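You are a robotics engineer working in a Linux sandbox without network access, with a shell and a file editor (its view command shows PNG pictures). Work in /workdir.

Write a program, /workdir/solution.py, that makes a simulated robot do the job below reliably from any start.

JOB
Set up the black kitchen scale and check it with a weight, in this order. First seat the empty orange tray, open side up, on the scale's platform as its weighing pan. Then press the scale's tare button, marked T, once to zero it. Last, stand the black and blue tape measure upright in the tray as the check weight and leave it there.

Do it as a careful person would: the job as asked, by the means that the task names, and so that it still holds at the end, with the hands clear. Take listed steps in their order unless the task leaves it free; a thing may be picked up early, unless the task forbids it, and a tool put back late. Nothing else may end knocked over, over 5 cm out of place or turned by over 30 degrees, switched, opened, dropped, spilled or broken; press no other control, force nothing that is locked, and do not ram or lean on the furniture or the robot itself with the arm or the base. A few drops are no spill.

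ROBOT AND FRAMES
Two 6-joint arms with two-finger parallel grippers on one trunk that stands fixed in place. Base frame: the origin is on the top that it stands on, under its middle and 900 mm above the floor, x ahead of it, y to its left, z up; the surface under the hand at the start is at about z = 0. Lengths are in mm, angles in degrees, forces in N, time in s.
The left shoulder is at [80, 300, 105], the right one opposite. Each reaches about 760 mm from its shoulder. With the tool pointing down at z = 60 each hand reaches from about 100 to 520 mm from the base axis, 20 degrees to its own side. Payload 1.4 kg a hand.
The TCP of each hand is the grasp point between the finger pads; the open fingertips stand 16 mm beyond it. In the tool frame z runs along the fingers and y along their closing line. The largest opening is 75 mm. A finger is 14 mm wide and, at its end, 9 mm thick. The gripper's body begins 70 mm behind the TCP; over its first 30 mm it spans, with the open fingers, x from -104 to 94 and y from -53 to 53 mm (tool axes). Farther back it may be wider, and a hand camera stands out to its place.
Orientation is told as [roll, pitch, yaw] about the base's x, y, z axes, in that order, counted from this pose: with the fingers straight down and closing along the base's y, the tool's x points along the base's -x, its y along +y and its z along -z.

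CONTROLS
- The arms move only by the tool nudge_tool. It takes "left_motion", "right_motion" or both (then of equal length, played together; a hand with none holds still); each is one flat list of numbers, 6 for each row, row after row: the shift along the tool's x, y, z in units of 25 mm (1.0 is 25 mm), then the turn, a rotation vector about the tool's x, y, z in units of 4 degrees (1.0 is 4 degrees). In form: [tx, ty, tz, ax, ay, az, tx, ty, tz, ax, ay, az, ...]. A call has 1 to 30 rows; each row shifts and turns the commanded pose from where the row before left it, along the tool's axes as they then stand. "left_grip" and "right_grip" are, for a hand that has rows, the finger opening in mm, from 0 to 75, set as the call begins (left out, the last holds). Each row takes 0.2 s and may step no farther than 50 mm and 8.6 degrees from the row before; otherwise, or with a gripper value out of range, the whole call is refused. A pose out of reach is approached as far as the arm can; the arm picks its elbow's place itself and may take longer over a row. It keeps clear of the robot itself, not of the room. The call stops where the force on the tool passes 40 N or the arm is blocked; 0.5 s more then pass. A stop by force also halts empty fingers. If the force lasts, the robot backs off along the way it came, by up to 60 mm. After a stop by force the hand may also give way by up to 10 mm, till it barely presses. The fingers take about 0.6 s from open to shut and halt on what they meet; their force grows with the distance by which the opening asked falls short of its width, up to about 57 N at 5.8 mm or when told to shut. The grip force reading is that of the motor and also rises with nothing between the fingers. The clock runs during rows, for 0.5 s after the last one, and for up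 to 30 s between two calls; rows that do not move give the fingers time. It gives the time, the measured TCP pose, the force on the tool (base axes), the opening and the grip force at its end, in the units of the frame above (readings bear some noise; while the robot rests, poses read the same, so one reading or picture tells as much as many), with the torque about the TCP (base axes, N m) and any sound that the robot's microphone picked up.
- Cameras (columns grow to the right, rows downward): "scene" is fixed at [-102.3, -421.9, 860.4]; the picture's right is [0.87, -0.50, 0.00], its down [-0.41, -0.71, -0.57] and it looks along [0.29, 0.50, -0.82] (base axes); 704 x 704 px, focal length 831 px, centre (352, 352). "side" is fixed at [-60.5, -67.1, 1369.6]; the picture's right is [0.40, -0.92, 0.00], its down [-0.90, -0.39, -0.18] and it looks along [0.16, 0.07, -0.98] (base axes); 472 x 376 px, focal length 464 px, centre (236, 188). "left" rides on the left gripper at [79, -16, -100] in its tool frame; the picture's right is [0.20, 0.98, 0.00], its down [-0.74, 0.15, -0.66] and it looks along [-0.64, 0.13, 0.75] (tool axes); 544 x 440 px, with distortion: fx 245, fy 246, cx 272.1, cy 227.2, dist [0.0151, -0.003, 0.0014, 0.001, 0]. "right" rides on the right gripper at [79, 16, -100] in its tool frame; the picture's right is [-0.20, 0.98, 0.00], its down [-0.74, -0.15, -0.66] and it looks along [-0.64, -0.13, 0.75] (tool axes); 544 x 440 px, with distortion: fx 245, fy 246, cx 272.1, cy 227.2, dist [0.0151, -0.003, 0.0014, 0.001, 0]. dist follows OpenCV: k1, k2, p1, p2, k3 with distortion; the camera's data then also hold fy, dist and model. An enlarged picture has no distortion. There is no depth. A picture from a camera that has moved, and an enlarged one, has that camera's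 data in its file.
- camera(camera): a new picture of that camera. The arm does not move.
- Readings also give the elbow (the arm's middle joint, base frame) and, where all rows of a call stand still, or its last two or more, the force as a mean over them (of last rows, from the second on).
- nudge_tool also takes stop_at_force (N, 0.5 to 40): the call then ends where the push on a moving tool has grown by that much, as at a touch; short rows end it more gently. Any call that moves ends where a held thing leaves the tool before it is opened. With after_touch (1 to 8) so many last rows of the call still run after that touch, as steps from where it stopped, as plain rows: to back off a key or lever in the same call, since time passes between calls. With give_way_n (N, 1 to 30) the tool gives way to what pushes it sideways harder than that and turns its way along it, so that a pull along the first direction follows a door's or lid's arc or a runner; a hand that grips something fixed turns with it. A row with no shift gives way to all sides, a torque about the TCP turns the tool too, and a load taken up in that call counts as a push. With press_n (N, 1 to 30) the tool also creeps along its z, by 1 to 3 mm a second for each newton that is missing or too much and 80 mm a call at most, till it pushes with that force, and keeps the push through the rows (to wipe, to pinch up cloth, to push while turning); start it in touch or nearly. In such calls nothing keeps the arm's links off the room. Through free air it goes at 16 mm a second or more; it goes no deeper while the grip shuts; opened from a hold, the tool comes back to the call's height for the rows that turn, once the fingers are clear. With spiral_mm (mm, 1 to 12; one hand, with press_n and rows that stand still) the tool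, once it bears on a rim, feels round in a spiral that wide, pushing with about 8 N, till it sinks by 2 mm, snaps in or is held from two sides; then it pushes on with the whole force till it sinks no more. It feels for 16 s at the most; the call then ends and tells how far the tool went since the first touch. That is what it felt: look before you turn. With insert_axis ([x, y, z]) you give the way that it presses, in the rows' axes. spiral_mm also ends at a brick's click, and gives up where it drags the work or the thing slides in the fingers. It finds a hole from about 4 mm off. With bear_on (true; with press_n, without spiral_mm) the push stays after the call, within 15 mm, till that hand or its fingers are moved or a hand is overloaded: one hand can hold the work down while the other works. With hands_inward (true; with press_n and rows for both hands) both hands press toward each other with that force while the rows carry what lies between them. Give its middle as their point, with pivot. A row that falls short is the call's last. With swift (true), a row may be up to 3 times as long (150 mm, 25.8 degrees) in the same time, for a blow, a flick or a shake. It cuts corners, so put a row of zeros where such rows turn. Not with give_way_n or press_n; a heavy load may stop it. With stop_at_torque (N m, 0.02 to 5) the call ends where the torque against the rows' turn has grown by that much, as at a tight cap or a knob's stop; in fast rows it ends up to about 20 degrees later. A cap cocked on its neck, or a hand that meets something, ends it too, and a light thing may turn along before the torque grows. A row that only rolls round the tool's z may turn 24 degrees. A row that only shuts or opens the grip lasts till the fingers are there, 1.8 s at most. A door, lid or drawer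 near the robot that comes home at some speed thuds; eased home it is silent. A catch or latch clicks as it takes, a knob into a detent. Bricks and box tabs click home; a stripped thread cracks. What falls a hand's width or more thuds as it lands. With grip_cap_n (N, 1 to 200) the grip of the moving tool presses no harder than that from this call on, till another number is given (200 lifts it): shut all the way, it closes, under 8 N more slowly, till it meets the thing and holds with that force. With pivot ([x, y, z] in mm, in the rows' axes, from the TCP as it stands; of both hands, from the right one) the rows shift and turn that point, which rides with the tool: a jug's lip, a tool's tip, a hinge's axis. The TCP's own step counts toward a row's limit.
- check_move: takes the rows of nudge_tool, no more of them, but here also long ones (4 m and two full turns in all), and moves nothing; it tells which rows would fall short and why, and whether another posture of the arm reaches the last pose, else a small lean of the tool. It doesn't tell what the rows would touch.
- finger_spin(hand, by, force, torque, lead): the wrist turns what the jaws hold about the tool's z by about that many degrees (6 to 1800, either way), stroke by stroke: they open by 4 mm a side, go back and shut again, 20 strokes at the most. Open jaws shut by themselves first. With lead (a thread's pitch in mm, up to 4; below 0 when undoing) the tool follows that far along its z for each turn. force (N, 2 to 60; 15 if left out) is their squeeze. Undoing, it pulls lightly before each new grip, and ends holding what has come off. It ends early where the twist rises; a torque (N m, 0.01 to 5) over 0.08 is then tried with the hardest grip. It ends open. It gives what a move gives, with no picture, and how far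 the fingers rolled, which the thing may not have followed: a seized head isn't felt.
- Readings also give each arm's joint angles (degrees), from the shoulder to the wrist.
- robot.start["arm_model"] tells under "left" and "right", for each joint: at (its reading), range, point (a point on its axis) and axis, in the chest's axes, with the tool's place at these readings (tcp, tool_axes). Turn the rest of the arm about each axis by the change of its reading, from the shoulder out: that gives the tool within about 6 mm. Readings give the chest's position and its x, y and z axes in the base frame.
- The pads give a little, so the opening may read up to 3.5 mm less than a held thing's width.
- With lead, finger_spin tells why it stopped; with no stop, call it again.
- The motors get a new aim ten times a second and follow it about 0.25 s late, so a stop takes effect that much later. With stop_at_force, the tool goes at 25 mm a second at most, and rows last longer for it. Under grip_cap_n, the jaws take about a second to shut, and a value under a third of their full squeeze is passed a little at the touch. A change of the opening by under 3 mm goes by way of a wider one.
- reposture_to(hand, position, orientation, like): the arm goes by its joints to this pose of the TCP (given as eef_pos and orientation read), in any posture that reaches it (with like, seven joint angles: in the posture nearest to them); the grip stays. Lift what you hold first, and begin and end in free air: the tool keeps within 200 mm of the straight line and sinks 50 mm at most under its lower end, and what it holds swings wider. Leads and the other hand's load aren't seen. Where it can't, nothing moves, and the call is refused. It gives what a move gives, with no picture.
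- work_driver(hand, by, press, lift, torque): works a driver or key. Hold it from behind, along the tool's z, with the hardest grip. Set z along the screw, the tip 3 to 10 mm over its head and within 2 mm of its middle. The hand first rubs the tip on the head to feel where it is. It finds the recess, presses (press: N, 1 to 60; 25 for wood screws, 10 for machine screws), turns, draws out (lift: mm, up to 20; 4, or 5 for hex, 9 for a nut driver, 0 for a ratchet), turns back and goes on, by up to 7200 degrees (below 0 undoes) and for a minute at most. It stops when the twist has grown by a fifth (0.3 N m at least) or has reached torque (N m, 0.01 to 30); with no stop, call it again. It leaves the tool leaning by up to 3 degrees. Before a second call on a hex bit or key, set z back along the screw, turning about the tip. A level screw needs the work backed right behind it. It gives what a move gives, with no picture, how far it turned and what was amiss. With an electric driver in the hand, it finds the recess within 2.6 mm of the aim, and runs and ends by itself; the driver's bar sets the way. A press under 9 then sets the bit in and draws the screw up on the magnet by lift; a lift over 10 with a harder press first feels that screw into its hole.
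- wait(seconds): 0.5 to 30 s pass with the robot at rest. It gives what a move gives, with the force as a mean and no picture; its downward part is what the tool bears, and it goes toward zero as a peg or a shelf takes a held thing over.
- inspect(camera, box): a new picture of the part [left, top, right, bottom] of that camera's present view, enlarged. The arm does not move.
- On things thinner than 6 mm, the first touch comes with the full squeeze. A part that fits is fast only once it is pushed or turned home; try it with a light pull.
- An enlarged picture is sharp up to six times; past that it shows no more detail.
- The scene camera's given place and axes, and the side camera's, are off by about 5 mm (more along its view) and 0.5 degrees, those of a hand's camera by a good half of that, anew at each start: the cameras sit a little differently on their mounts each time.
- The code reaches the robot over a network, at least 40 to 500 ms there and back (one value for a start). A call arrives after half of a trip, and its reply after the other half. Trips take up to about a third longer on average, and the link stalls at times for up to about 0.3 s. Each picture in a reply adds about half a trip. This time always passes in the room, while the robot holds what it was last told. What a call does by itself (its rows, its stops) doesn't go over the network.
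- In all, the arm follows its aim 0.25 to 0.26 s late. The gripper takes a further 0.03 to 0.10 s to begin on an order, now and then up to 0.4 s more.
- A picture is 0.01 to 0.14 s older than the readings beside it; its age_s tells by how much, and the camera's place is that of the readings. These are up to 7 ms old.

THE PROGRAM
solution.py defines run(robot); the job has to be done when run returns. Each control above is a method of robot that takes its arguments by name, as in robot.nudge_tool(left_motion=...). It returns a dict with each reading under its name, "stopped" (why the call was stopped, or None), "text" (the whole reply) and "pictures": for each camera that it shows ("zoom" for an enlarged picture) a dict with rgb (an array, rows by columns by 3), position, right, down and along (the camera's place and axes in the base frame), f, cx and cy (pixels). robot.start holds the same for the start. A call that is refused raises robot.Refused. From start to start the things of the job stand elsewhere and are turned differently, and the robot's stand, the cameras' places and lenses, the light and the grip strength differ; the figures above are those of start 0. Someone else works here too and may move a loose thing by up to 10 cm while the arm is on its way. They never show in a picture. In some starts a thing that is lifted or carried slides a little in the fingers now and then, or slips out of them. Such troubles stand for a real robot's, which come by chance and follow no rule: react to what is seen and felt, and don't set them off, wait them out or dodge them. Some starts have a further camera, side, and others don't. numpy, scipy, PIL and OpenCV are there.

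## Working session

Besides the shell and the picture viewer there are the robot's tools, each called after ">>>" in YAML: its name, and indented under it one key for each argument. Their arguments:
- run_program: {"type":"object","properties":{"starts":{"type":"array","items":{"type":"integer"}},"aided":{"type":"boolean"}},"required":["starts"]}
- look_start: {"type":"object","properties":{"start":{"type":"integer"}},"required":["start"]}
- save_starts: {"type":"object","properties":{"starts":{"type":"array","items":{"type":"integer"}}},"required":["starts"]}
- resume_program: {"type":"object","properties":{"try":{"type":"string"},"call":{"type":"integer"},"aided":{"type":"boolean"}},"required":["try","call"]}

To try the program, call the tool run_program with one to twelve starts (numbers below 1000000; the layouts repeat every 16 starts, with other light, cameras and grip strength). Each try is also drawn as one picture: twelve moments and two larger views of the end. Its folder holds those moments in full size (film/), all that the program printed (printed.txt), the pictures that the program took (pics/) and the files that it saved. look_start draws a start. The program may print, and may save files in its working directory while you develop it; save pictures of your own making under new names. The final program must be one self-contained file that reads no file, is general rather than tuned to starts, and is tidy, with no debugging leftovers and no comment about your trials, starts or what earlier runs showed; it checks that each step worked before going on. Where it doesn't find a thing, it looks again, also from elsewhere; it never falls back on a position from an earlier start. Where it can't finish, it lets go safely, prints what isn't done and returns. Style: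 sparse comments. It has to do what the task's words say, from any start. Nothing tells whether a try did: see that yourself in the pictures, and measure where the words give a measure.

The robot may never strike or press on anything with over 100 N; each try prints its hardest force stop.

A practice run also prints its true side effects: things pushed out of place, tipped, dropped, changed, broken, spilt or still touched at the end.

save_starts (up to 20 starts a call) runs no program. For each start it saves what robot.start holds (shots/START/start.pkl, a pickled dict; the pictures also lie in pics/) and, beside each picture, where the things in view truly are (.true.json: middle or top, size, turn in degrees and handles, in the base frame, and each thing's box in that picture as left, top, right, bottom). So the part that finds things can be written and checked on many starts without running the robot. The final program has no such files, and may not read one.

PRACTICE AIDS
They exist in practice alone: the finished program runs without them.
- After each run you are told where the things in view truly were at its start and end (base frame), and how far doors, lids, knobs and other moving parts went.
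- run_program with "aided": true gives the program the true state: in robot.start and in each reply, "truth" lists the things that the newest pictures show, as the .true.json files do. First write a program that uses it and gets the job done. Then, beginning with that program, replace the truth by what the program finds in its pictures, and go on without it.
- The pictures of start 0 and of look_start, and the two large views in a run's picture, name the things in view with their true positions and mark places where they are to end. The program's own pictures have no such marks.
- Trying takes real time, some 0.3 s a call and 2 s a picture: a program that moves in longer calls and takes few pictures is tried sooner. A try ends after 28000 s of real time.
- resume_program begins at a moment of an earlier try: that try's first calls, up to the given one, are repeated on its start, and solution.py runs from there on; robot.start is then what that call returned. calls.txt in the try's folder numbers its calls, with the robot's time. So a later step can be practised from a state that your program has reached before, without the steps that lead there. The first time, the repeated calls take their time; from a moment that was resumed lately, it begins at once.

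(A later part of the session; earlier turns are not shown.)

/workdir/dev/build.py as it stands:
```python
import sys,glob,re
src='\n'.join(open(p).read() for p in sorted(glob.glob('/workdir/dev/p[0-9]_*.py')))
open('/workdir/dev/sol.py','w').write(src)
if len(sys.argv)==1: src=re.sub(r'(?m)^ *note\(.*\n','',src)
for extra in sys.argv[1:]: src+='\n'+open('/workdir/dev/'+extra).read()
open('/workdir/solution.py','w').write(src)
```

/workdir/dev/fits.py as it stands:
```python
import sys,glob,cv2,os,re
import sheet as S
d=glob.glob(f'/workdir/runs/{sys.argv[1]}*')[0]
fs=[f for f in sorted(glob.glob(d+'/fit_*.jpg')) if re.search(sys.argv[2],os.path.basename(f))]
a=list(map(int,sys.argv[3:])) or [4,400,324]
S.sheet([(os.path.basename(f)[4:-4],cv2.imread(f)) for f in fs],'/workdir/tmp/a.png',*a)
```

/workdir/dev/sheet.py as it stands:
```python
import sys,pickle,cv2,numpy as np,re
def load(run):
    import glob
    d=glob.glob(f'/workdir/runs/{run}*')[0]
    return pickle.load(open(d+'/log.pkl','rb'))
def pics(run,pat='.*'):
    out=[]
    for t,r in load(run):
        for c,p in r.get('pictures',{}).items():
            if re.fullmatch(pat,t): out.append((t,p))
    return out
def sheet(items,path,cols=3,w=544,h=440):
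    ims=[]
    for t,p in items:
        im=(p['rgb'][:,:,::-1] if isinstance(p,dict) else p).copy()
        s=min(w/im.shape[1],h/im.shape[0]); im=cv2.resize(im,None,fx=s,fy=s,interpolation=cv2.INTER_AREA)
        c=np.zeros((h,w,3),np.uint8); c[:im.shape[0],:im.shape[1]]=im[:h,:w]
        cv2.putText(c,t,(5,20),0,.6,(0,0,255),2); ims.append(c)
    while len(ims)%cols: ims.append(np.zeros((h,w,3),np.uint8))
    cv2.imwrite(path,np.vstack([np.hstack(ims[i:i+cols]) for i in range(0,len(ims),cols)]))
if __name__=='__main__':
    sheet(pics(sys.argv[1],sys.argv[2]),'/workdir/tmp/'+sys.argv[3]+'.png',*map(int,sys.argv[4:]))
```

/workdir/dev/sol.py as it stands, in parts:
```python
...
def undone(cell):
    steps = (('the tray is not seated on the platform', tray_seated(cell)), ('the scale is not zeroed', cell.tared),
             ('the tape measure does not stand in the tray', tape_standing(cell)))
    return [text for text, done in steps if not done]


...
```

>>> run_program:
  starts: [0,2,3,7,9,11]
  aided: true

```text
start 0: the program ran to its end; ended at 124 s after 71 calls; force stops 0; side effects: none; picture: runs/009_start0/film.png
truly, at the start (base frame, mm): printed tray middle [219.0, 134.0, 15.0], turned 7.0 degrees; kitchen scale pan top [498.0, 70.0, 18.0], turned -90.0 degrees; kitchen scale tare button middle [394.0, 15.0, 19.0], slid to -0.0 (shut 0.0, open 2.0); tape measure middle [60.0, -126.0, 33.0], turned 47.0 degrees; dryer heat dial middle [432.0, 300.0, 57.0], turned to 0.0 degrees (shut 0.0, open 180.0); failed print middle [370.0, 303.0, 9.0], turned -90.0 degrees; printed knob middle [350.0, -175.0, 13.0], turned 132.0 degrees; printed block middle [450.0, -250.0, 18.0], turned -90.0 degrees; printed cup middle [450.0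, -150.0, 38.0], turned -90.0 degrees; scorched coaster middle [350.0, 215.0, 3.0], turned -82.0 degrees; dryer start button middle [435.0, 430.0, 53.0], slid to -0.0 (shut 0.0, open 2.0); printed cube middle [270.0, -185.0, 10.0], turned 95.0 degrees; glass cleaner bottle middle [480.0, -370.0, 112.0], turned 110.0 degrees; sponge middle [510.0, 198.0, 16.0]; glue stick cap middle [230.0, 230.0, 79.0], turned -90.0 degrees; spool dryer middle [559.0, 360.0, 46.0], turned -90.0 degrees
truly, at the end (base frame, mm): printed tray middle [502.0, 72.0, 33.0], turned -91.0 degrees; kitchen scale pan top [498.0, 70.0, 18.0], turned -90.0 degrees; kitchen scale tare button middle [394.0, 15.0, 19.0], slid to -0.0 (shut 0.0, open 2.0); tape measure middle [504.0, 76.0, 55.0], turned 165.0 degrees; pair of laser goggles middle [299.0, 414.0, 25.0], turned -86.0 degrees; plywood coaster middle [225.0, 530.0, 3.0], turned -87.0 degrees; clip lever middle [201.0, 287.0, 10.0], turned to -0.0 degrees (shut 0.0, open 35.0); glue stick cap middle [230.0, 230.0, 79.0], turned -90.0 degrees; binder clip middle [201.0, 284.0, 5.0], turned 10.0 degrees; engraver mains cord middle [322.0, 611.0, 21.0]; cleaning cloth middle [298.0, -322.0, 1.0]; clip lever middle [387.0, 499.0, 10.0], turned to -0.0 degrees (shut 0.0, open 35.0); engraver power switch middle [237.0, 705.0, 52.0], turned to -12.0 degrees (shut -12.0, open 12.0); binder clip middle [384.0, 497.0, 5.0], turned -60.0 degrees; glue stick middle [230.0, 230.0, 39.0], turned -90.0 degrees; dryer start button middle [435.0, 430.0, 53.0], slid to -0.0 (shut 0.0, open 2.0)
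truly, parts that move: kitchen scale tare button slides from 0 (shut) to 2 (open) mm: -0 at the start, -0 to -0 on the way, -0 at the end; dryer heat dial turns from 0 (shut) to 180 (open) degrees: 0 at the start, 0 to 0 on the way, 0 at the end; dryer start button slides from 0 (shut) to 2 (open) mm: -0 at the start, -0 to -0 on the way, -0 at the end; glass cleaner bottle trigger turns from 0 (shut) to 20 (open) degrees: -0 at the start, -0 to -0 on the way, -0 at the end; clip lever turns from 0 (shut) to 35 (open) degrees: -0 at the start, -0 to -0 on the way, -0 at the end; engraver power switch turns from -12 (shut) to 12 (open) degrees: -12 at the start, -12 to -12 on the way, -12 at the end; clip lever turns from 0 (shut) to 35 (open) degrees: -0 at the start, -0 to -0 on the way, -0 at the end; clip lever turns from 0 (shut) to 35 (open) degrees: -0 at the start, -0 to -0 on the way, -0 at the end
Done.

start 2: the program ran to its end; ended at 132 s after 74 calls; force stops 0; side effects: none; picture: runs/009_start2/film.png
truly, at the start (base frame, mm): printed tray middle [240.0, 59.0, 15.0], turned 0.0 degrees; kitchen scale pan top [498.0, 20.0, 18.0], turned -90.0 degrees; kitchen scale tare button middle [394.0, -35.0, 19.0], slid to -0.0 (shut 0.0, open 2.0); tape measure middle [102.0, 60.0, 33.0], turned 151.0 degrees; dryer heat dial middle [432.0, 250.0, 57.0], turned to 0.0 degrees (shut 0.0, open 180.0); dryer start button middle [435.0, 380.0, 53.0], slid to -0.0 (shut 0.0, open 2.0); printed block middle [450.0, -300.0, 18.0], turned -90.0 degrees; failed print middle [370.0, 253.0, 9.0], turned -90.0 degrees; printed knob middle [350.0, -225.0, 13.0], turned 132.0 degrees; glass cleaner bottle middle [480.0, -420.0, 112.0],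 turned 110.0 degrees; printed cup middle [450.0, -200.0, 38.0], turned -90.0 degrees; spool dryer middle [559.0, 310.0, 46.0], turned -90.0 degrees; cleaning cloth middle [298.0, -372.0, 1.0]; pair of laser goggles middle [299.0, 364.0, 25.0], turned -86.0 degrees; glass cleaner bottle trigger middle [490.0, -449.0, 180.0], turned to -0.0 degrees (shut 0.0, open 20.0); scorched coaster middle [350.0, 165.0, 3.0], turned -82.0 degrees
truly, at the end (base frame, mm): printed tray middle [505.0, 23.0, 33.0], turned -90.0 degrees; kitchen scale pan top [498.0, 20.0, 18.0], turned -90.0 degrees; kitchen scale tare button middle [394.0, -35.0, 19.0], slid to -0.0 (shut 0.0, open 2.0); tape measure middle [508.0, 23.0, 55.0], turned 16.0 degrees; plywood coaster middle [225.0, 480.0, 3.0], turned -87.0 degrees; pair of laser goggles middle [299.0, 364.0, 25.0], turned -86.0 degrees; engraver mains cord middle [322.0, 561.0, 21.0]; engraver power switch middle [237.0, 655.0, 52.0], turned to -12.0 degrees (shut -12.0, open 12.0); cleaning cloth middle [298.0, -372.0, 1.0]; clip lever middle [387.0, 449.0, 10.0], turned to -0.0 degrees (shut 0.0, open 35.0); binder clip middle [384.0, 447.0, 5.0], turned -60.0 degrees; clip lever middle [201.0, 237.0, 10.0], turned to -0.0 degrees (shut 0.0, open 35.0); binder clip middle [201.0, 234.0, 5.0], turned 10.0 degrees; dryer start button middle [435.0, 380.0, 53.0], slid to -0.0 (shut 0.0, open 2.0); printed cube middle [210.0, -235.0, 10.0], turned 58.0 degrees; glue stick cap middle [230.0, 180.0, 79.0], turned -90.0 degrees
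truly, parts that move: kitchen scale tare button slides from 0 (shut) to 2 (open) mm: -0 at the start, -0 to -0 on the way, -0 at the end; dryer heat dial turns from 0 (shut) to 180 (open) degrees: 0 at the start, 0 to 0 on the way, 0 at the end; dryer start button slides from 0 (shut) to 2 (open) mm: -0 at the start, -0 to -0 on the way, -0 at the end; glass cleaner bottle trigger turns from 0 (shut) to 20 (open) degrees: -0 at the start, -0 to -0 on the way, -0 at the end; clip lever turns from 0 (shut) to 35 (open) degrees: -0 at the start, -0 to -0 on the way, -0 at the end; clip lever turns from 0 (shut) to 35 (open) degrees: -0 at the start, -0 to -0 on the way, -0 at the end; engraver power switch turns from -12 (shut) to 12 (open) degrees: -12 at the start, -12 to -12 on the way, -12 at the end; dryer lid turns from 0 (shut) to 100 (open) degrees: -0 at the start, -0 to -0 on the way, -0 at the end
Done.

start 3: the program ran to its end; ended at 146 s after 72 calls; force stops 0; side effects: none; picture: runs/009_start3/film.png
truly, at the start (base frame, mm): printed tray middle [240.0, 109.0, 15.0], turned 0.0 degrees; kitchen scale pan top [498.0, 70.0, 18.0], turned -90.0 degrees; kitchen scale tare button middle [394.0, 15.0, 19.0], slid to -0.0 (shut 0.0, open 2.0); tape measure middle [121.0, -117.0, 33.0], turned -158.0 degrees; dryer heat dial middle [432.0, 300.0, 57.0], turned to 0.0 degrees (shut 0.0, open 180.0); failed print middle [370.0, 303.0, 9.0], turned -90.0 degrees; printed knob middle [350.0, -175.0, 13.0], turned 132.0 degrees; printed block middle [450.0, -250.0, 18.0], turned -90.0 degrees; printed cup middle [450.0, -150.0, 38.0], turned -90.0 degrees; dryer start button middle [435.0, 430.0, 53.0], slid to -0.0 (shut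 0.0, open 2.0); scorched coaster middle [350.0, 215.0, 3.0], turned -82.0 degrees; printed cube middle [270.0, -185.0, 10.0], turned 95.0 degrees; glass cleaner bottle middle [480.0, -370.0, 112.0], turned 110.0 degrees; lid middle [460.0, -50.0, 94.0], turned -90.0 degrees; glue stick cap middle [230.0, 230.0, 79.0], turned -90.0 degrees; sponge middle [510.0, 198.0, 16.0]
truly, at the end (base frame, mm): printed tray middle [510.0, 70.0, 33.0], turned -90.0 degrees; kitchen scale pan top [498.0, 70.0, 18.0], turned -90.0 degrees; kitchen scale tare button middle [394.0, 15.0, 19.0], slid to -0.0 (shut 0.0, open 2.0); tape measure middle [513.0, 72.0, 55.0], turned -14.0 degrees; pair of laser goggles middle [299.0, 414.0, 25.0], turned -86.0 degrees; plywood coaster middle [225.0, 530.0, 3.0], turned -87.0 degrees; clip lever middle [201.0, 287.0, 10.0], turned to -0.0 degrees (shut 0.0, open 35.0); binder clip middle [201.0, 284.0, 5.0], turned 10.0 degrees; glue stick cap middle [230.0, 230.0, 79.0], turned -90.0 degrees; cleaning cloth middle [298.0, -322.0, 1.0]; glue stick middle [230.0, 230.0, 39.0], turned -90.0 degrees; dryer start button middle [435.0, 430.0, 53.0], slid to -0.0 (shut 0.0, open 2.0); failed print middle [370.0, 303.0, 9.0], turned -90.0 degrees; glass cleaner bottle trigger middle [490.0, -399.0, 180.0], turned to -0.0 degrees (shut 0.0, open 20.0); dryer heat dial middle [432.0, 300.0, 57.0], turned to 0.0 degrees (shut 0.0, open 180.0); glass cleaner bottle middle [480.0, -370.0, 112.0], turned 110.0 degrees
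truly, parts that move: kitchen scale tare button slides from 0 (shut) to 2 (open) mm: -0 at the start, -0 to -0 on the way, -0 at the end; dryer heat dial turns from 0 (shut) to 180 (open) degrees: 0 at the start, 0 to 0 on the way, 0 at the end; dryer start button slides from 0 (shut) to 2 (open) mm: -0 at the start, -0 to -0 on the way, -0 at the end; glass cleaner bottle trigger turns from 0 (shut) to 20 (open) degrees: -0 at the start, -0 to -0 on the way, -0 at the end; clip lever turns from 0 (shut) to 35 (open) degrees: -0 at the start, -0 to -0 on the way, -0 at the end; clip lever turns from 0 (shut) to 35 (open) degrees: -0 at the start, -0 to -0 on the way, -0 at the end; clip lever turns from 0 (shut) to 35 (open) degrees: -0 at the start, -0 to -0 on the way, -0 at the end; dryer lid turns from 0 (shut) to 100 (open) degrees: -0 at the start, -0 to -0 on the way, -0 at the end
Done.

start 7: the program ran to its end; ended at 164 s after 81 calls; force stops 0; side effects: none; picture: runs/009_start7/film.png
truly, at the start (base frame, mm): printed tray middle [212.0, -369.0, 15.0], turned -177.0 degrees; kitchen scale pan top [498.0, -430.0, 18.0], turned -90.0 degrees; kitchen scale tare button middle [394.0, -485.0, 19.0], slid to -0.0 (shut 0.0, open 2.0); tape measure middle [-10.0, -550.0, 33.0], turned 166.0 degrees; engraver start button middle [238.0, 270.0, 53.0], slid to -0.0 (shut 0.0, open 2.0); printed bracket middle [220.0, -545.0, 20.0], turned -16.0 degrees; laser head middle [441.0, 265.0, 147.0], slid to -0.0 (shut 0.0, open 310.0); engraver power switch middle [237.0, 205.0, 52.0], turned to -12.0 degrees (shut -12.0, open 12.0); printed gear middle [220.0, -475.0, 4.0], turned -90.0 degrees; sanding block middle [240.0, -620.0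, 15.0], turned -10.0 degrees; printed cube middle [210.0, -685.0, 10.0], turned 58.0 degrees; printed gear middle [295.0, -490.0, 4.0], turned -53.0 degrees; printed bracket middle [325.0, -565.0, 20.0], turned 21.0 degrees; engraver gantry middle [452.0, 436.0, 117.0], slid to -0.0 (shut -80.0, open 110.0); printed cube middle [270.0, -685.0, 10.0], turned 95.0 degrees; engraver mains cord middle [322.0, 111.0, 21.0]
truly, at the end (base frame, mm): printed tray middle [500.0, -430.0, 33.0], turned 89.0 degrees; kitchen scale pan top [498.0, -430.0, 18.0], turned -90.0 degrees; kitchen scale tare button middle [394.0, -485.0, 19.0], slid to -0.0 (shut 0.0, open 2.0); tape measure middle [504.0, -428.0, 55.0], turned -17.0 degrees; printed gear middle [220.0, -475.0, 4.0], turned -90.0 degrees; printed bracket middle [220.0, -545.0, 20.0], turned -16.0 degrees; printed gear middle [295.0, -490.0, 4.0], turned -53.0 degrees; glue stick cap middle [230.0, -270.0, 79.0], turned -90.0 degrees; sanding block middle [240.0, -620.0, 15.0], turned -10.0 degrees; engraver start button middle [238.0, 270.0, 53.0], slid to -0.0 (shut 0.0, open 2.0); printed bracket middle [325.0, -565.0, 20.0], turned 21.0 degrees; glue stick middle [230.0, -270.0, 39.0], turned -90.0 degrees; engraver gantry middle [452.0, 436.0, 117.0], slid to -0.0 (shut -80.0, open 110.0); printed cube middle [210.0, -685.0, 10.0], turned 58.0 degrees; printed cube middle [270.0, -685.0, 10.0], turned 95.0 degrees; engraver power switch middle [237.0, 205.0, 52.0], turned to -12.0 degrees (shut -12.0, open 12.0)
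truly, parts that move: kitchen scale tare button slides from 0 (shut) to 2 (open) mm: -0 at the start, -0 to -0 on the way, -0 at the end; engraver start button slides from 0 (shut) to 2 (open) mm: -0 at the start, -0 to -0 on the way, -0 at the end; laser head slides from 0 (shut) to 310 (open) mm: -0 at the start, -0 to -0 on the way, -0 at the end; engraver power switch turns from -12 (shut) to 12 (open) degrees: -12 at the start, -12 to -12 on the way, -12 at the end; engraver gantry slides from -80 (shut) to 110 (open) mm: -0 at the start, -0 to -0 on the way, -0 at the end; dryer heat dial turns from 0 (shut) to 180 (open) degrees: 0 at the start, 0 to 0 on the way, 0 at the end; clip lever turns from 0 (shut) to 35 (open) degrees: -0 at the start, -0 to -0 on the way, -0 at the end
Setback: the tape measure is not where it was.
Setback: the tape measure is not where it was.
Done.

start 9: the program ran to its end; ended at 192 s after 98 calls; force stops 0; side effects: none; picture: runs/009_start9/film.png
truly, at the start (base frame, mm): printed tray middle [240.0, 59.0, 15.0], turned 0.0 degrees; kitchen scale pan top [498.0, 20.0, 18.0], turned -90.0 degrees; kitchen scale tare button middle [394.0, -35.0, 19.0], slid to -0.0 (shut 0.0, open 2.0); tape measure middle [113.0, 44.0, 33.0], turned 2.0 degrees; dryer heat dial middle [432.0, 250.0, 57.0], turned to 0.0 degrees (shut 0.0, open 180.0); dryer start button middle [435.0, 380.0, 53.0], slid to -0.0 (shut 0.0, open 2.0); printed block middle [450.0, -300.0, 18.0], turned -90.0 degrees; failed print middle [370.0, 253.0, 9.0], turned -90.0 degrees; printed knob middle [350.0, -225.0, 13.0], turned 132.0 degrees; glass cleaner bottle middle [480.0, -420.0, 112.0], turned 110.0 degrees; printed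 cup middle [450.0, -200.0, 38.0], turned -90.0 degrees; cleaning cloth middle [298.0, -372.0, 1.0]; spool dryer middle [559.0, 310.0, 46.0], turned -90.0 degrees; glass cleaner bottle trigger middle [490.0, -449.0, 180.0], turned to -0.0 degrees (shut 0.0, open 20.0); printed cube middle [270.0, -235.0, 10.0], turned 95.0 degrees; pair of laser goggles middle [299.0, 364.0, 25.0], turned -86.0 degrees
truly, at the end (base frame, mm): printed tray middle [506.0, 19.0, 33.0], turned -91.0 degrees; kitchen scale pan top [498.0, 20.0, 18.0], turned -90.0 degrees; kitchen scale tare button middle [394.0, -35.0, 19.0], slid to -0.0 (shut 0.0, open 2.0); tape measure middle [508.0, 19.0, 55.0], turned -15.0 degrees; plywood coaster middle [225.0, 480.0, 3.0], turned -87.0 degrees; pair of laser goggles middle [299.0, 364.0, 25.0], turned -86.0 degrees; engraver mains cord middle [322.0, 561.0, 21.0]; cleaning cloth middle [298.0, -372.0, 1.0]; clip lever middle [387.0, 449.0, 10.0], turned to -0.0 degrees (shut 0.0, open 35.0); binder clip middle [384.0, 447.0, 5.0], turned -60.0 degrees; clip lever middle [201.0, 237.0, 10.0], turned to -0.0 degrees (shut 0.0, open 35.0); binder clip middle [201.0, 234.0, 5.0], turned 10.0 degrees; dryer start button middle [435.0, 380.0, 53.0], slid to -0.0 (shut 0.0, open 2.0); glue stick cap middle [230.0, 180.0, 79.0], turned -90.0 degrees; printed cube middle [210.0, -235.0, 10.0], turned 58.0 degrees; glass cleaner bottle trigger middle [490.0, -449.0, 180.0], turned to -0.0 degrees (shut 0.0, open 20.0)
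truly, parts that move: kitchen scale tare button slides from 0 (shut) to 2 (open) mm: -0 at the start, -0 to -0 on the way, -0 at the end; dryer heat dial turns from 0 (shut) to 180 (open) degrees: 0 at the start, 0 to 0 on the way, 0 at the end; dryer start button slides from 0 (shut) to 2 (open) mm: -0 at the start, -0 to -0 on the way, -0 at the end; glass cleaner bottle trigger turns from 0 (shut) to 20 (open) degrees: -0 at the start, -0 to -0 on the way, -0 at the end; clip lever turns from 0 (shut) to 35 (open) degrees: -0 at the start, -0 to -0 on the way, -0 at the end; clip lever turns from 0 (shut) to 35 (open) degrees: -0 at the start, -0 to -0 on the way, -0 at the end; dryer lid turns from 0 (shut) to 100 (open) degrees: -0 at the start, -0 to -0 on the way, -0 at the end; clip lever turns from 0 (shut) to 35 (open) degrees: -0 at the start, -0 to -0 on the way, -0 at the end
Setback: the tape measure slipped out of the fingers.
Done.

start 11: the program ran to its end; ended at 180 s after 99 calls; force stops 0; side effects: none; picture: runs/009_start11/film.png
truly, at the start (base frame, mm): printed tray middle [240.0, 159.0, 15.0], turned 0.0 degrees; kitchen scale pan top [498.0, 120.0, 18.0], turned -90.0 degrees; kitchen scale tare button middle [394.0, 65.0, 19.0], slid to -0.0 (shut 0.0, open 2.0); tape measure middle [83.0, -7.0, 33.0], turned -84.0 degrees; dryer heat dial middle [432.0, 350.0, 57.0], turned to 0.0 degrees (shut 0.0, open 180.0); failed print middle [370.0, 353.0, 9.0], turned -90.0 degrees; scorched coaster middle [350.0, 265.0, 3.0], turned -82.0 degrees; cleaning cloth middle [298.0, -272.0, 1.0]; sponge middle [510.0, 248.0, 16.0]; glue stick cap middle [230.0, 280.0, 79.0], turned -90.0 degrees; glass cleaner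 bottle middle [480.0, -320.0, 112.0], turned 110.0 degrees; glue stick middle [230.0, 280.0, 39.0], turned -90.0 degrees; dryer start button middle [435.0, 480.0, 53.0], slid to -0.0 (shut 0.0, open 2.0); spool dryer middle [559.0, 410.0, 46.0], turned -90.0 degrees; printed cube middle [270.0, -135.0, 10.0], turned 95.0 degrees; printed block middle [450.0, -200.0, 18.0], turned -90.0 degrees
truly, at the end (base frame, mm): printed tray middle [508.0, 120.0, 33.0], turned -91.0 degrees; kitchen scale pan top [498.0, 120.0, 18.0], turned -90.0 degrees; kitchen scale tare button middle [394.0, 65.0, 19.0], slid to -0.0 (shut 0.0, open 2.0); tape measure middle [513.0, 120.0, 55.0], turned -18.0 degrees; pair of laser goggles middle [299.0, 464.0, 25.0], turned -86.0 degrees; glue stick cap middle [230.0, 280.0, 79.0], turned -90.0 degrees; clip lever middle [201.0, 337.0, 10.0], turned to -0.0 degrees (shut 0.0, open 35.0); plywood coaster middle [225.0, 580.0, 3.0], turned -87.0 degrees; binder clip middle [201.0, 334.0, 5.0], turned 10.0 degrees; glue stick middle [230.0, 280.0, 39.0], turned -90.0 degrees; dryer start button middle [435.0, 480.0, 53.0], slid to -0.0 (shut 0.0, open 2.0); failed print middle [370.0, 353.0, 9.0], turned -90.0 degrees; clip lever middle [387.0, 549.0, 10.0], turned to -0.0 degrees (shut 0.0, open 35.0); binder clip middle [384.0, 547.0, 5.0], turned -60.0 degrees; dryer heat dial middle [432.0, 350.0, 57.0], turned to 0.0 degrees (shut 0.0, open 180.0); engraver mains cord middle [322.0, 661.0, 21.0]
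truly, parts that move: kitchen scale tare button slides from 0 (shut) to 2 (open) mm: -0 at the start, -0 to -0 on the way, -0 at the end; dryer heat dial turns from 0 (shut) to 180 (open) degrees: 0 at the start, 0 to 0 on the way, 0 at the end; dryer start button slides from 0 (shut) to 2 (open) mm: -0 at the start, -0 to -0 on the way, -0 at the end; clip lever turns from 0 (shut) to 35 (open) degrees: -0 at the start, -0 to -0 on the way, -0 at the end; clip lever turns from 0 (shut) to 35 (open) degrees: -0 at the start, -0 to -0 on the way, -0 at the end; clip lever turns from 0 (shut) to 35 (open) degrees: -0 at the start, -0 to -0 on the way, -0 at the end; dryer lid turns from 0 (shut) to 100 (open) degrees: -0 at the start, -0 to -0 on the way, -0 at the end; middle left small parts cabinet drawer slides from 0 (shut) to 125 (open) mm: 0 at the start, 0 to 0 on the way, 0 at the end
Done.
```

```bash
cd /workdir; for s in 0 2 3 7 9 11; do echo == $s; grep -E 'gripped|set down|SETB|state|press|above|digits|held|!' runs/009_start$s/notes.txt | sed -e 's/the tray is not seated on the platform/A/; s/the scale is not zeroed/B/; s/the tape measure does not stand in the tray/C/; s/; the commanded.*//' | cut -c1-150; done
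```

```text
== 0
[12] state ['A', 'B', 'C'] [-281.    66.3  -18.2]
[23] gripped 1.80 [-1.7 53.3 29.6]
[25] held left tray [ 2.  -0.   2.7 -0.   0.  -0.3] gap 1.8 sup 0.96 len 343/0 at [196.2 117.2  54.5] yaw -172.2 lean 0.3
[29] held left tray [-0.8 -0.9  1.9 -0.6  0.2 -0.1] gap 1.8 sup 1.00 len 367/0 at [500.1  75.4  57.4] yaw 91.0 lean 0.6
[31] set down [2.8 2.3 0.3] [5.2, -3.6, 3.7]
[36] state ['B', 'C'] [2.1 2.1 0.1]
[42] above [ 0.8 -0.4 -0.1]
[43] ! None ['heard: click']
[43] pressed True [396.6  23.2  67.9] ['a touch in row 8; it went on from row 12']
[47] digits [1]
[47] state ['C'] [2.4 2.  0.1]
[56] gripped 31.90 [ 1.  -0.7 42.9]
[58] held left tape measure [-6.1  0.8 -2.6  1.4 -5.   0.2] gap 31.9 sup 0.88 len 80/58 at [  53.7 -127.8   60.7] yaw 44.7 lean 4.8
[63] held left tape measure [ 7.1 -2.6 -4.4 -0.7  3.4 -0.8] gap 31.9 sup 0.94 len 107/57 at [494.7  79.8  64.5] yaw 165.6 lean 3.0
[66] set down [-0.6  2.4  0.5] [1.3, -1.8, -0.9]
[70] state [] [2.  2.4 0.2]
== 2
[13] state ['A', 'B', 'C'] [-260.3   34.4  -18. ]
[19] gripped 1.90 [  1.8 -52.9  30.3]
[21] held left tray [ 1.4  1.3  2.6 -1.6 -0.2 -0. ] gap 1.9 sup 0.95 len 329/0 at [236.5  61.6  54.8] yaw 0.8 lean 1.5
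[25] held left tray [-0.7 -1.9  0.1 -0.5  0.7  0.3] gap 1.9 sup 1.00 len 346/0 at [495.   19.1  59.8] yaw -89.8 lean 1.1
[29] set down [3.4 0.4 1.2] [4.2, -4.2, 3.0]
[34] state ['B', 'C'] [1.8 1.6 0.1]
[40] above [ 0.7 -0.9  1.2]
[41] ! None ['heard: click']
[41] pressed True [390.7 -35.3  65. ] ['a touch in row 9; it went on from row 12']
[45] digits [1]
[45] state ['C'] [1.9 0.9 0.1]
[57] gripped 31.90 [-1.1 -0.8 54.8]
[59] held right tape measure [-8.  -0.1  5.5  0.7  3.   0.1] gap 31.9 sup 0.89 len 136/14 at [95.7 56.6 55.8] yaw 149.1 lean 3.5
[64] held right tape measure [ 2.  -0.5 -0.2  1.4 -9.6 -0.5] gap 31.8 sup 0.85 len 145/0 at [504.1  22.9  60.7] yaw 15.1 lean 9.7
[66] held right tape measure [ 4.8  0.1 -2.6  1.8 -7.8 -0.2] gap 31.8 sup 0.99 len 146/0 at [507.1  19.8  62.7] yaw 13.5 lean 17.2
[69] set down [2.8 2.7 0.3] [3.8, 3.2, 0.7]
[73] state [] [4.4 2.9 0.1]
== 3
[17] state ['A', 'B', 'C'] [-266.    39.1  -18.4]
[24] gripped 2.00 [ -0.8 -53.2  30.5]
[26] held left tray [ 0.7 -1.1  1.1 -1.  -0.3  0. ] gap 2.0 sup 0.95 len 343/0 at [243.9 104.6  56.6] yaw -0.4 lean 0.8
[30] held left tray [ 0.  -2.5  5.6  0.3  0.5  0.4] gap 2.0 sup 1.00 len 374/0 at [501.1  64.6  53.3] yaw -91.0 lean 0.8
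[33] set down [2.9 2.2 1.5] [4.4, -2.8, 5.9]
[38] state ['B', 'C'] [3.8 3.2 0. ]
[43] above [ 0.6  0.8 -1.2]
[44] ! None ['heard: click']
[44] pressed True [395.8  13.2  65.8] ['a touch in row 8; it went on from row 12']
[48] digits [1]
[48] state ['C'] [4.  2.8 0.1]
[56] gripped 32.00 [ 1.3  0.3 43.5]
[58] held left tape measure [-5.1 -1.8 -6.3 -0.5 -4.7 -0.1] gap 32.0 sup 0.81 len 103/0 at [ 117.2 -118.4   64.1] yaw -158.1 lean 4.5
[63] held left tape measure [ 2.5 -0.9  6.1 -0.4 15.1 -0.2] gap 31.7 sup 0.92 len 115/18 at [496.1  70.6  56.8] yaw -15.7 lean 14.9
[67] set down [ 5.6 -3.5  5.4] [-5.2, 2.2, 6.4]
[71] state [] [8.1 1.9 0.1]
== 7
[18] state ['A', 'B', 'C'] [-285.1   43.7  -18. ]
[25] gripped 1.80 [ -1.5 -54.1  30.6]
[27] held right tray [ 1.  -0.8 -0.6 -0.5 -0.7 -0.2] gap 1.8 sup 0.93 len 262/0 at [ 216.9 -373.1   57.9] yaw 3.8 lean 0.7
[31] held right tray [-2.   0.8 -1.4  0.3  1.3  0.5] gap 1.8 sup 0.99 len 278/0 at [ 502.3 -426.5   58.9] yaw -90.3 lean 1.3
[33] set down [2.7 0.3 2.7] [3.3, -2.2, 9.9]
[38] state ['B', 'C'] [-1.5  0.6  0.1]
[42] above [0.5 0.9 0.6]
[43] ! None ['heard: click']
[43] pressed True [ 399.  -483.    62.9] ['a touch in row 9; it went on from row 12']
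[47] digits [1]
[47] state ['C'] [-0.9  0.8  0.1]
[53] SETBACK the tape measure is not where it was
[55] state ['C'] [-0.9  0.8  0.1]
[59] SETBACK the tape measure is not where it was
[61] state ['C'] [-0.9  0.8  0.1]
[67] gripped 31.50 [ 0.1  0.3 44.2]
[69] held right tape measure [-2.6  2.8  0.6  0.  -4.5  0.7] gap 31.5 sup 0.83 len 97/0 at [  -4.7 -549.8   57.2] yaw 165.0 lean 4.5
[75] held right tape measure [-2.1  2.  -2.3 -0.3 -4.5  0.5] gap 31.5 sup 0.84 len 95/0 at [ 509.2 -425.6   62.4] yaw -16.2 lean 4.4
[77] set down [-0.5  0.3 -0.4] [3.6, -0.6, 1.4]
[81] state [] [0.  1.1 0.2]
== 9
[13] state ['A', 'B', 'C'] [-271.5   40.8  -18.9]
[20] gripped 1.80 [ -1.  -52.7  30.1]
[22] held left tray [ 2.6  0.3 -0.2 -1.5 -0.1  0.2] gap 1.8 sup 0.97 len 335/0 at [239.4  62.1  57.3] yaw 0.2 lean 1.6
[26] held left tray [-0.1 -1.6  1.  -0.5  1.   0. ] gap 1.8 sup 1.00 len 355/0 at [498.6  21.1  58.8] yaw -89.6 lean 1.1
[28] set down [4.8 0.5 1.3] [3.9, -3.4, 5.3]
[33] state ['B', 'C'] [ 3.5 -0.2  0. ]
[38] above [ 0.7 -0.8  0.6]
[39] ! None ['heard: click']
[39] pressed True [392.9 -34.7  65.3] ['a touch in row 8; it went on from row 12']
[43] digits [1]
[43] state ['C'] [ 3.8 -0.1  0.1]
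[53] gripped 31.90 [ 1.8  0.9 42. ]
[55] held right tape measure [-3.9  2.4 -4.5 -0.1  4.2  0.4] gap 31.9 sup 0.95 len 98/0 at [110.7  37.3  60.9] yaw 2.2 lean 3.9
[57] held right tape measure [-3.6  3.  -6.9  0.1  4.3  0.4] gap 31.9 sup 0.98 len 99/0 at [241.9  62.5  69. ] yaw -1.0 lean 4.1
[59] set down [-0.2  1.  -0.7] [0.8, -0.6, -1.5]
[63] state ['C'] [ 3.8 -0.1  0.1]
[72] gripped 31.70 [-0.  -0.2 40.7]
[73] SETBACK the tape measure slipped out of the fingers
[77] state ['C'] [ 3.8 -0.1  0.1]
[83] gripped 32.00 [-0.1  0.8 40.7]
[85] held left tape measure [ 1.1 -1.3 -3.5 -0.8 -8.  -0.2] gap 32.0 sup 0.85 len 116/0 at [228.3  64.4  59.3] yaw 4.3 lean 7.7
[89] held left tape measure [ 1.7 -1.6 -3.3 -0.8 -8.  -0.1] gap 32.0 sup 0.85 len 116/0 at [500.8  18.9  62.5] yaw -15.2 lean 7.2
[93] set down [ 3.6 -1.   2.1] [2.6, -1.9, 4.1]
[97] state [] [6.7 0.2 0. ]
== 11
[16] state ['A', 'B', 'C'] [-250.    39.5  -16.8]
[23] gripped 1.60 [  2.2 -53.7  29.7]
[25] held left tray [ 0.7  0.2 -0.  -0.9 -1.6 -0. ] gap 1.6 sup 0.97 len 335/0 at [227.3 155.9  57.5] yaw -0.4 lean 1.9
[29] held left tray [-1.8 -1.9  0.4 -0.6  2.  -0.1] gap 1.6 sup 1.00 len 347/0 at [486.1 117.6  59.8] yaw -89.7 lean 2.3
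[32] set down [ 4.  -1.5  0.1] [0.1, 1.0, 4.5]
[37] state ['B', 'C'] [6.7 1.9 0.1]
[43] above [-0.6  0.4 -0.5]
[44] ! None ['heard: click']
[44] pressed True [378.4  66.4  65.2] ['a touch in row 8; it went on from row 12']
[48] digits [1]
[48] state ['C'] [7.7 0.4 0.1]
[57] ! None ["right hand out of reach, approached as far as the arm can: row 9 (row 9: the arm would meet the robot's body; short by 6.0 mm and 0.0 de
[58] gripped 31.30 [ 2.  -0.7 61.1]
[60] held right tape measure [-2.8  2.3 -2.1  1.1 -8.5  0.4] gap 31.3 sup 0.92 len 107/58 at [85.1 -3.  62.3] yaw -83.2 lean 7.8
[63] held right tape measure [-3.  -0.6  6.4 -0.1  4.4  0.1] gap 31.3 sup 0.84 len 112/58 at [229.8 154.3  57.5] yaw -150.6 lean 4.4
[66] ! stopped in row 4 (right hand): the force on the tool changed by as much as was asked
[67] ! stopped in row 3 (right hand): the force on the tool changed by as much as was asked
[68] ! stopped in row 3 (right hand): the force on the tool changed by as much as was asked
[69] ! stopped in row 3 (right hand): the force on the tool changed by as much as was asked
[69] set down [ 0.9 -1.7  8.5] [-1.4, -7.5, -2.3]
[73] state ['C'] [7.7 0.4 0.1]
[84] gripped 31.90 [ 0.3  0.8 43.8]
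[86] held left tape measure [-3.5  0.4 -1.  -1.  -5.9  0.4] gap 31.9 sup 0.98 len 90/0 at [200.6 146.2  60.8] yaw -149.5 lean 6.1
[91] held left tape measure [-1.4 -1.8 -7.  -0.2 -3.  -0. ] gap 31.9 sup 0.84 len 109/0 at [498.4 117.   67.4] yaw -16.4 lean 3.1
[94] set down [-0.9  1.1 -0.7] [4.4, -2.7, 2.8]
[98] state [] [7.9 1.6 0.2]
```

```bash
cd /workdir; awk -F'[][]' '$2>=47 && $2<=67' runs/009_start7/notes.txt | grep -v ' true ' | cut -c1-140; echo; awk -F'[][]' '$2>=48 && $2<=84' runs/009_start11/notes.txt | grep -E 'plan|seat|tape|!' | grep -v ' true '| cut -c1-200; echo;  grep -E 'plan|seat ' runs/009_start9/notes.txt; grep -h ' true ' runs/009_start3/notes.txt | tail -9 | cut -c1-150; cd dev; python3 fits.py 009_start7 '_0(5.|6[0-5])_.*tape' 4 400 324
```

```text
[47] digits [1]
[47] state ['the tape measure does not stand in the tray'] [-0.9  0.8  0.1]
[47] plan right tape measure 38.50 hold [ 0.  0. 42.] yaw 0 tilt 15 gap 68.0 seat [0. 0. 3.] 75 0
[51] hand right tape measure 3.28 sup 0.88 len 130/0 at [  -0.8 -550.3    0.1] yaw 165.9 lean 0.2
[53] hand right tape measure 1.88 sup 0.58 len 126/0 at [   0.4 -549.2    0.1] yaw 165.2 lean 0.2
[53] search right tape measure 0.05 sup 0.28 len 116/0 at [  -4.2 -568.6   17. ] yaw 169.7 lean 90.0
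[53] search right tape measure 0.10 sup 0.23 len 97/0 at [  12.4 -529.6   17. ] yaw 148.0 lean 90.0
[53] search right tape measure 0.42 sup 0.12 len 29/0 at [  84.6 -425.8    0. ] yaw 0.6 lean 0.0
[53] search right tape measure 13.04 sup 0.29 len 100/26 at [   4.8 -532.9   -5.6] yaw 145.0 lean 54.2
[53] search right tape measure 0.66 sup 0.28 len 113/0 at [  -3.6 -568.1   17.6] yaw 167.1 lean 83.4
[53] search right tape measure 0.42 sup 0.13 len 31/0 at [  85.  -425.7    2.1] yaw 0.1 lean 0.7
[53] SETBACK the tape measure is not where it was
[55] fixed scene tape measure 0.78 sup 0.71 len 102/58 at [  -5.8 -561.1    0. ] yaw 166.5 lean 0.1
[55] state ['the tape measure does not stand in the tray'] [-0.9  0.8  0.1]
[55] plan right tape measure 38.50 hold [ 0.  0. 42.] yaw 0 tilt 15 gap 68.0 seat [0. 0. 3.] 75 0
[57] hand right tape measure 3.55 sup 0.90 len 133/0 at [   1.3 -550.6    0.1] yaw 166.1 lean 0.2
[59] hand right tape measure 1.81 sup 0.59 len 129/0 at [   1.3 -549.3    0.1] yaw 165.8 lean 0.2
[59] search right tape measure 0.05 sup 0.28 len 116/0 at [  -4.1 -568.1   17. ] yaw 169.9 lean 90.0
[59] search right tape measure 0.18 sup 0.25 len 102/1 at [  11.2 -529.4   17. ] yaw 150.0 lean 90.0
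[59] search right tape measure 0.49 sup 0.12 len 27/0 at [  87.6 -431.5    0. ] yaw 16.1 lean 0.0
[59] search right tape measure 1.08 sup 0.28 len 113/0 at [  -1.9 -568.    21.1] yaw 167.2 lean 83.5
[59] search right tape measure 1.89 sup 0.28 len 106/0 at [  13.5 -533.    23.6] yaw 151.9 lean 82.8
[59] search right tape measure 0.54 sup 0.12 len 27/0 at [  86.8 -435.9    1.6] yaw 14.8 lean 2.6
[59] SETBACK the tape measure is not where it was
[61] fixed scene tape measure 0.76 sup 0.70 len 101/58 at [  -5.8 -561.2    0. ] yaw 166.2 lean 0.1
[61] state ['the tape measure does not stand in the tray'] [-0.9  0.8  0.1]
[61] plan right tape measure 38.50 hold [ 0.  0. 42.] yaw 0 tilt 15 gap 68.0 seat [0. 0. 3.] 75 0
[63] hand right tape measure 3.30 sup 0.95 len 141/0 at [   0.6 -550.5    0.1] yaw 166.0 lean 0.2
[65] hand right tape measure 1.17 sup 0.76 len 124/0 at [   1.3 -549.5    0.1] yaw 165.8 lean 0.1
[67] gripped 31.50 [ 0.1  0.3 44.2]

[48] state ['the tape measure does not stand in the tray'] [7.7 0.4 0.1]
[48] plan right tape measure -32.88 hold [ 0.  0. 52.] yaw 180 tilt 25 gap 54.0 seat [227.7 154.7  -0. ] -150 0
[54] hand right tape measure 1.35 sup 0.96 len 160/60 at [ 86.8 -10.7   0. ] yaw -82.8 lean 0.1
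[56] hand right tape measure 0.42 sup 0.98 len 162/58 at [ 87.4 -10.1   0. ] yaw -82.4 lean 0.1
[57] ! None ["right hand out of reach, approached as far as the arm can: row 9 (row 9: the arm would meet the robot's body; short by 6.0 mm and 0.0 degrees)"]
[60] held right tape measure [-2.8  2.3 -2.1  1.1 -8.5  0.4] gap 31.3 sup 0.92 len 107/58 at [85.1 -3.  62.3] yaw -83.2 lean 7.8
[63] held right tape measure [-3.  -0.6  6.4 -0.1  4.4  0.1] gap 31.3 sup 0.84 len 112/58 at [229.8 154.3  57.5] yaw -150.6 lean 4.4
[66] ! stopped in row 4 (right hand): the force on the tool changed by as much as was asked; the commanded pose now lies on the row's line, as far along as the tool got []
[67] ! stopped in row 3 (right hand): the force on the tool changed by as much as was asked; the commanded pose now lies on the row's line, as far along as the tool got []
[68] ! stopped in row 3 (right hand): the force on the tool changed by as much as was asked; the commanded pose now lies on the row's line, as far along as the tool got []
[69] ! stopped in row 3 (right hand): the force on the tool changed by as much as was asked; the commanded pose now lies on the row's line, as far along as the tool got []
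[73] hand right tape measure 1.69 sup 0.86 len 188/116 at [221.6 157.2  -0.1] yaw -147.8 lean 0.1
[73] state ['the tape measure does not stand in the tray'] [7.7 0.4 0.1]
[73] plan left tape measure 38.50 hold [ 0.  0. 42.] yaw 0 tilt 15 gap 68.0 seat [0. 0. 3.] 75 0
[79] hand left tape measure 20.98 sup 0.80 len 129/0 at [210.4 152.    0.1] yaw -148.6 lean 0.0
[81] hand left tape measure 2.62 sup 0.80 len 131/0 at [206.5 150.2   0.1] yaw -149.4 lean 0.0

[13] plan left tray 21.84 hold [ -0. -53.  30.] yaw -0 tilt 20 gap 32.0 seat [18.  0. 18.] -90 0
[43] plan right tape measure 10.00 hold [ 0.  0. 42.] yaw 0 tilt -0 gap 68.0 seat [240.6  61.    0. ] -0 0
[63] plan left tape measure 37.00 hold [ 0.  0. 42.] yaw 0 tilt 30 gap 68.0 seat [0. 0. 3.] 75 0
[77] plan left tape measure 33.18 hold [ 0.  0. 42.] yaw 0 tilt 30 gap 68.0 seat [0. 0. 3.] 75 0
[40]    true ed tray [504, 73, 33] -90 0 ale pan [498, 70, 18] -90  measure [121, -117, 33] -158 1
[42]    true ed tray [504, 73, 33] -90 0 ale pan [498, 70, 18] -90  measure [121, -117, 33] -158 1
[47]    true ed tray [504, 73, 33] -90 0 ale pan [498, 70, 18] -90  measure [121, -117, 33] -158 1
[48]    true ed tray [504, 73, 33] -90 0 ale pan [498, 70, 18] -90  measure [121, -117, 33] -158 1
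[51]    true ed tray [504, 73, 33] -90 0 ale pan [498, 70, 18] -90  measure [121, -117, 33] -158 1
[53]    true ed tray [504, 73, 33] -90 0 ale pan [498, 70, 18] -90  measure [121, -117, 33] -158 1
[58]    true ed tray [504, 73, 33] -90 0 ale pan [498, 70, 18] -90  measure [119, -117, 90] -158 1
[63]    true ed tray [504, 73, 33] -90 0 ale pan [498, 70, 18] -90  measure [505, 72, 89] -15 7
[71]    true ed tray [510, 70, 33] -90 0 ale pan [498, 70, 18] -90  measure [513, 72, 55] -14 1
```

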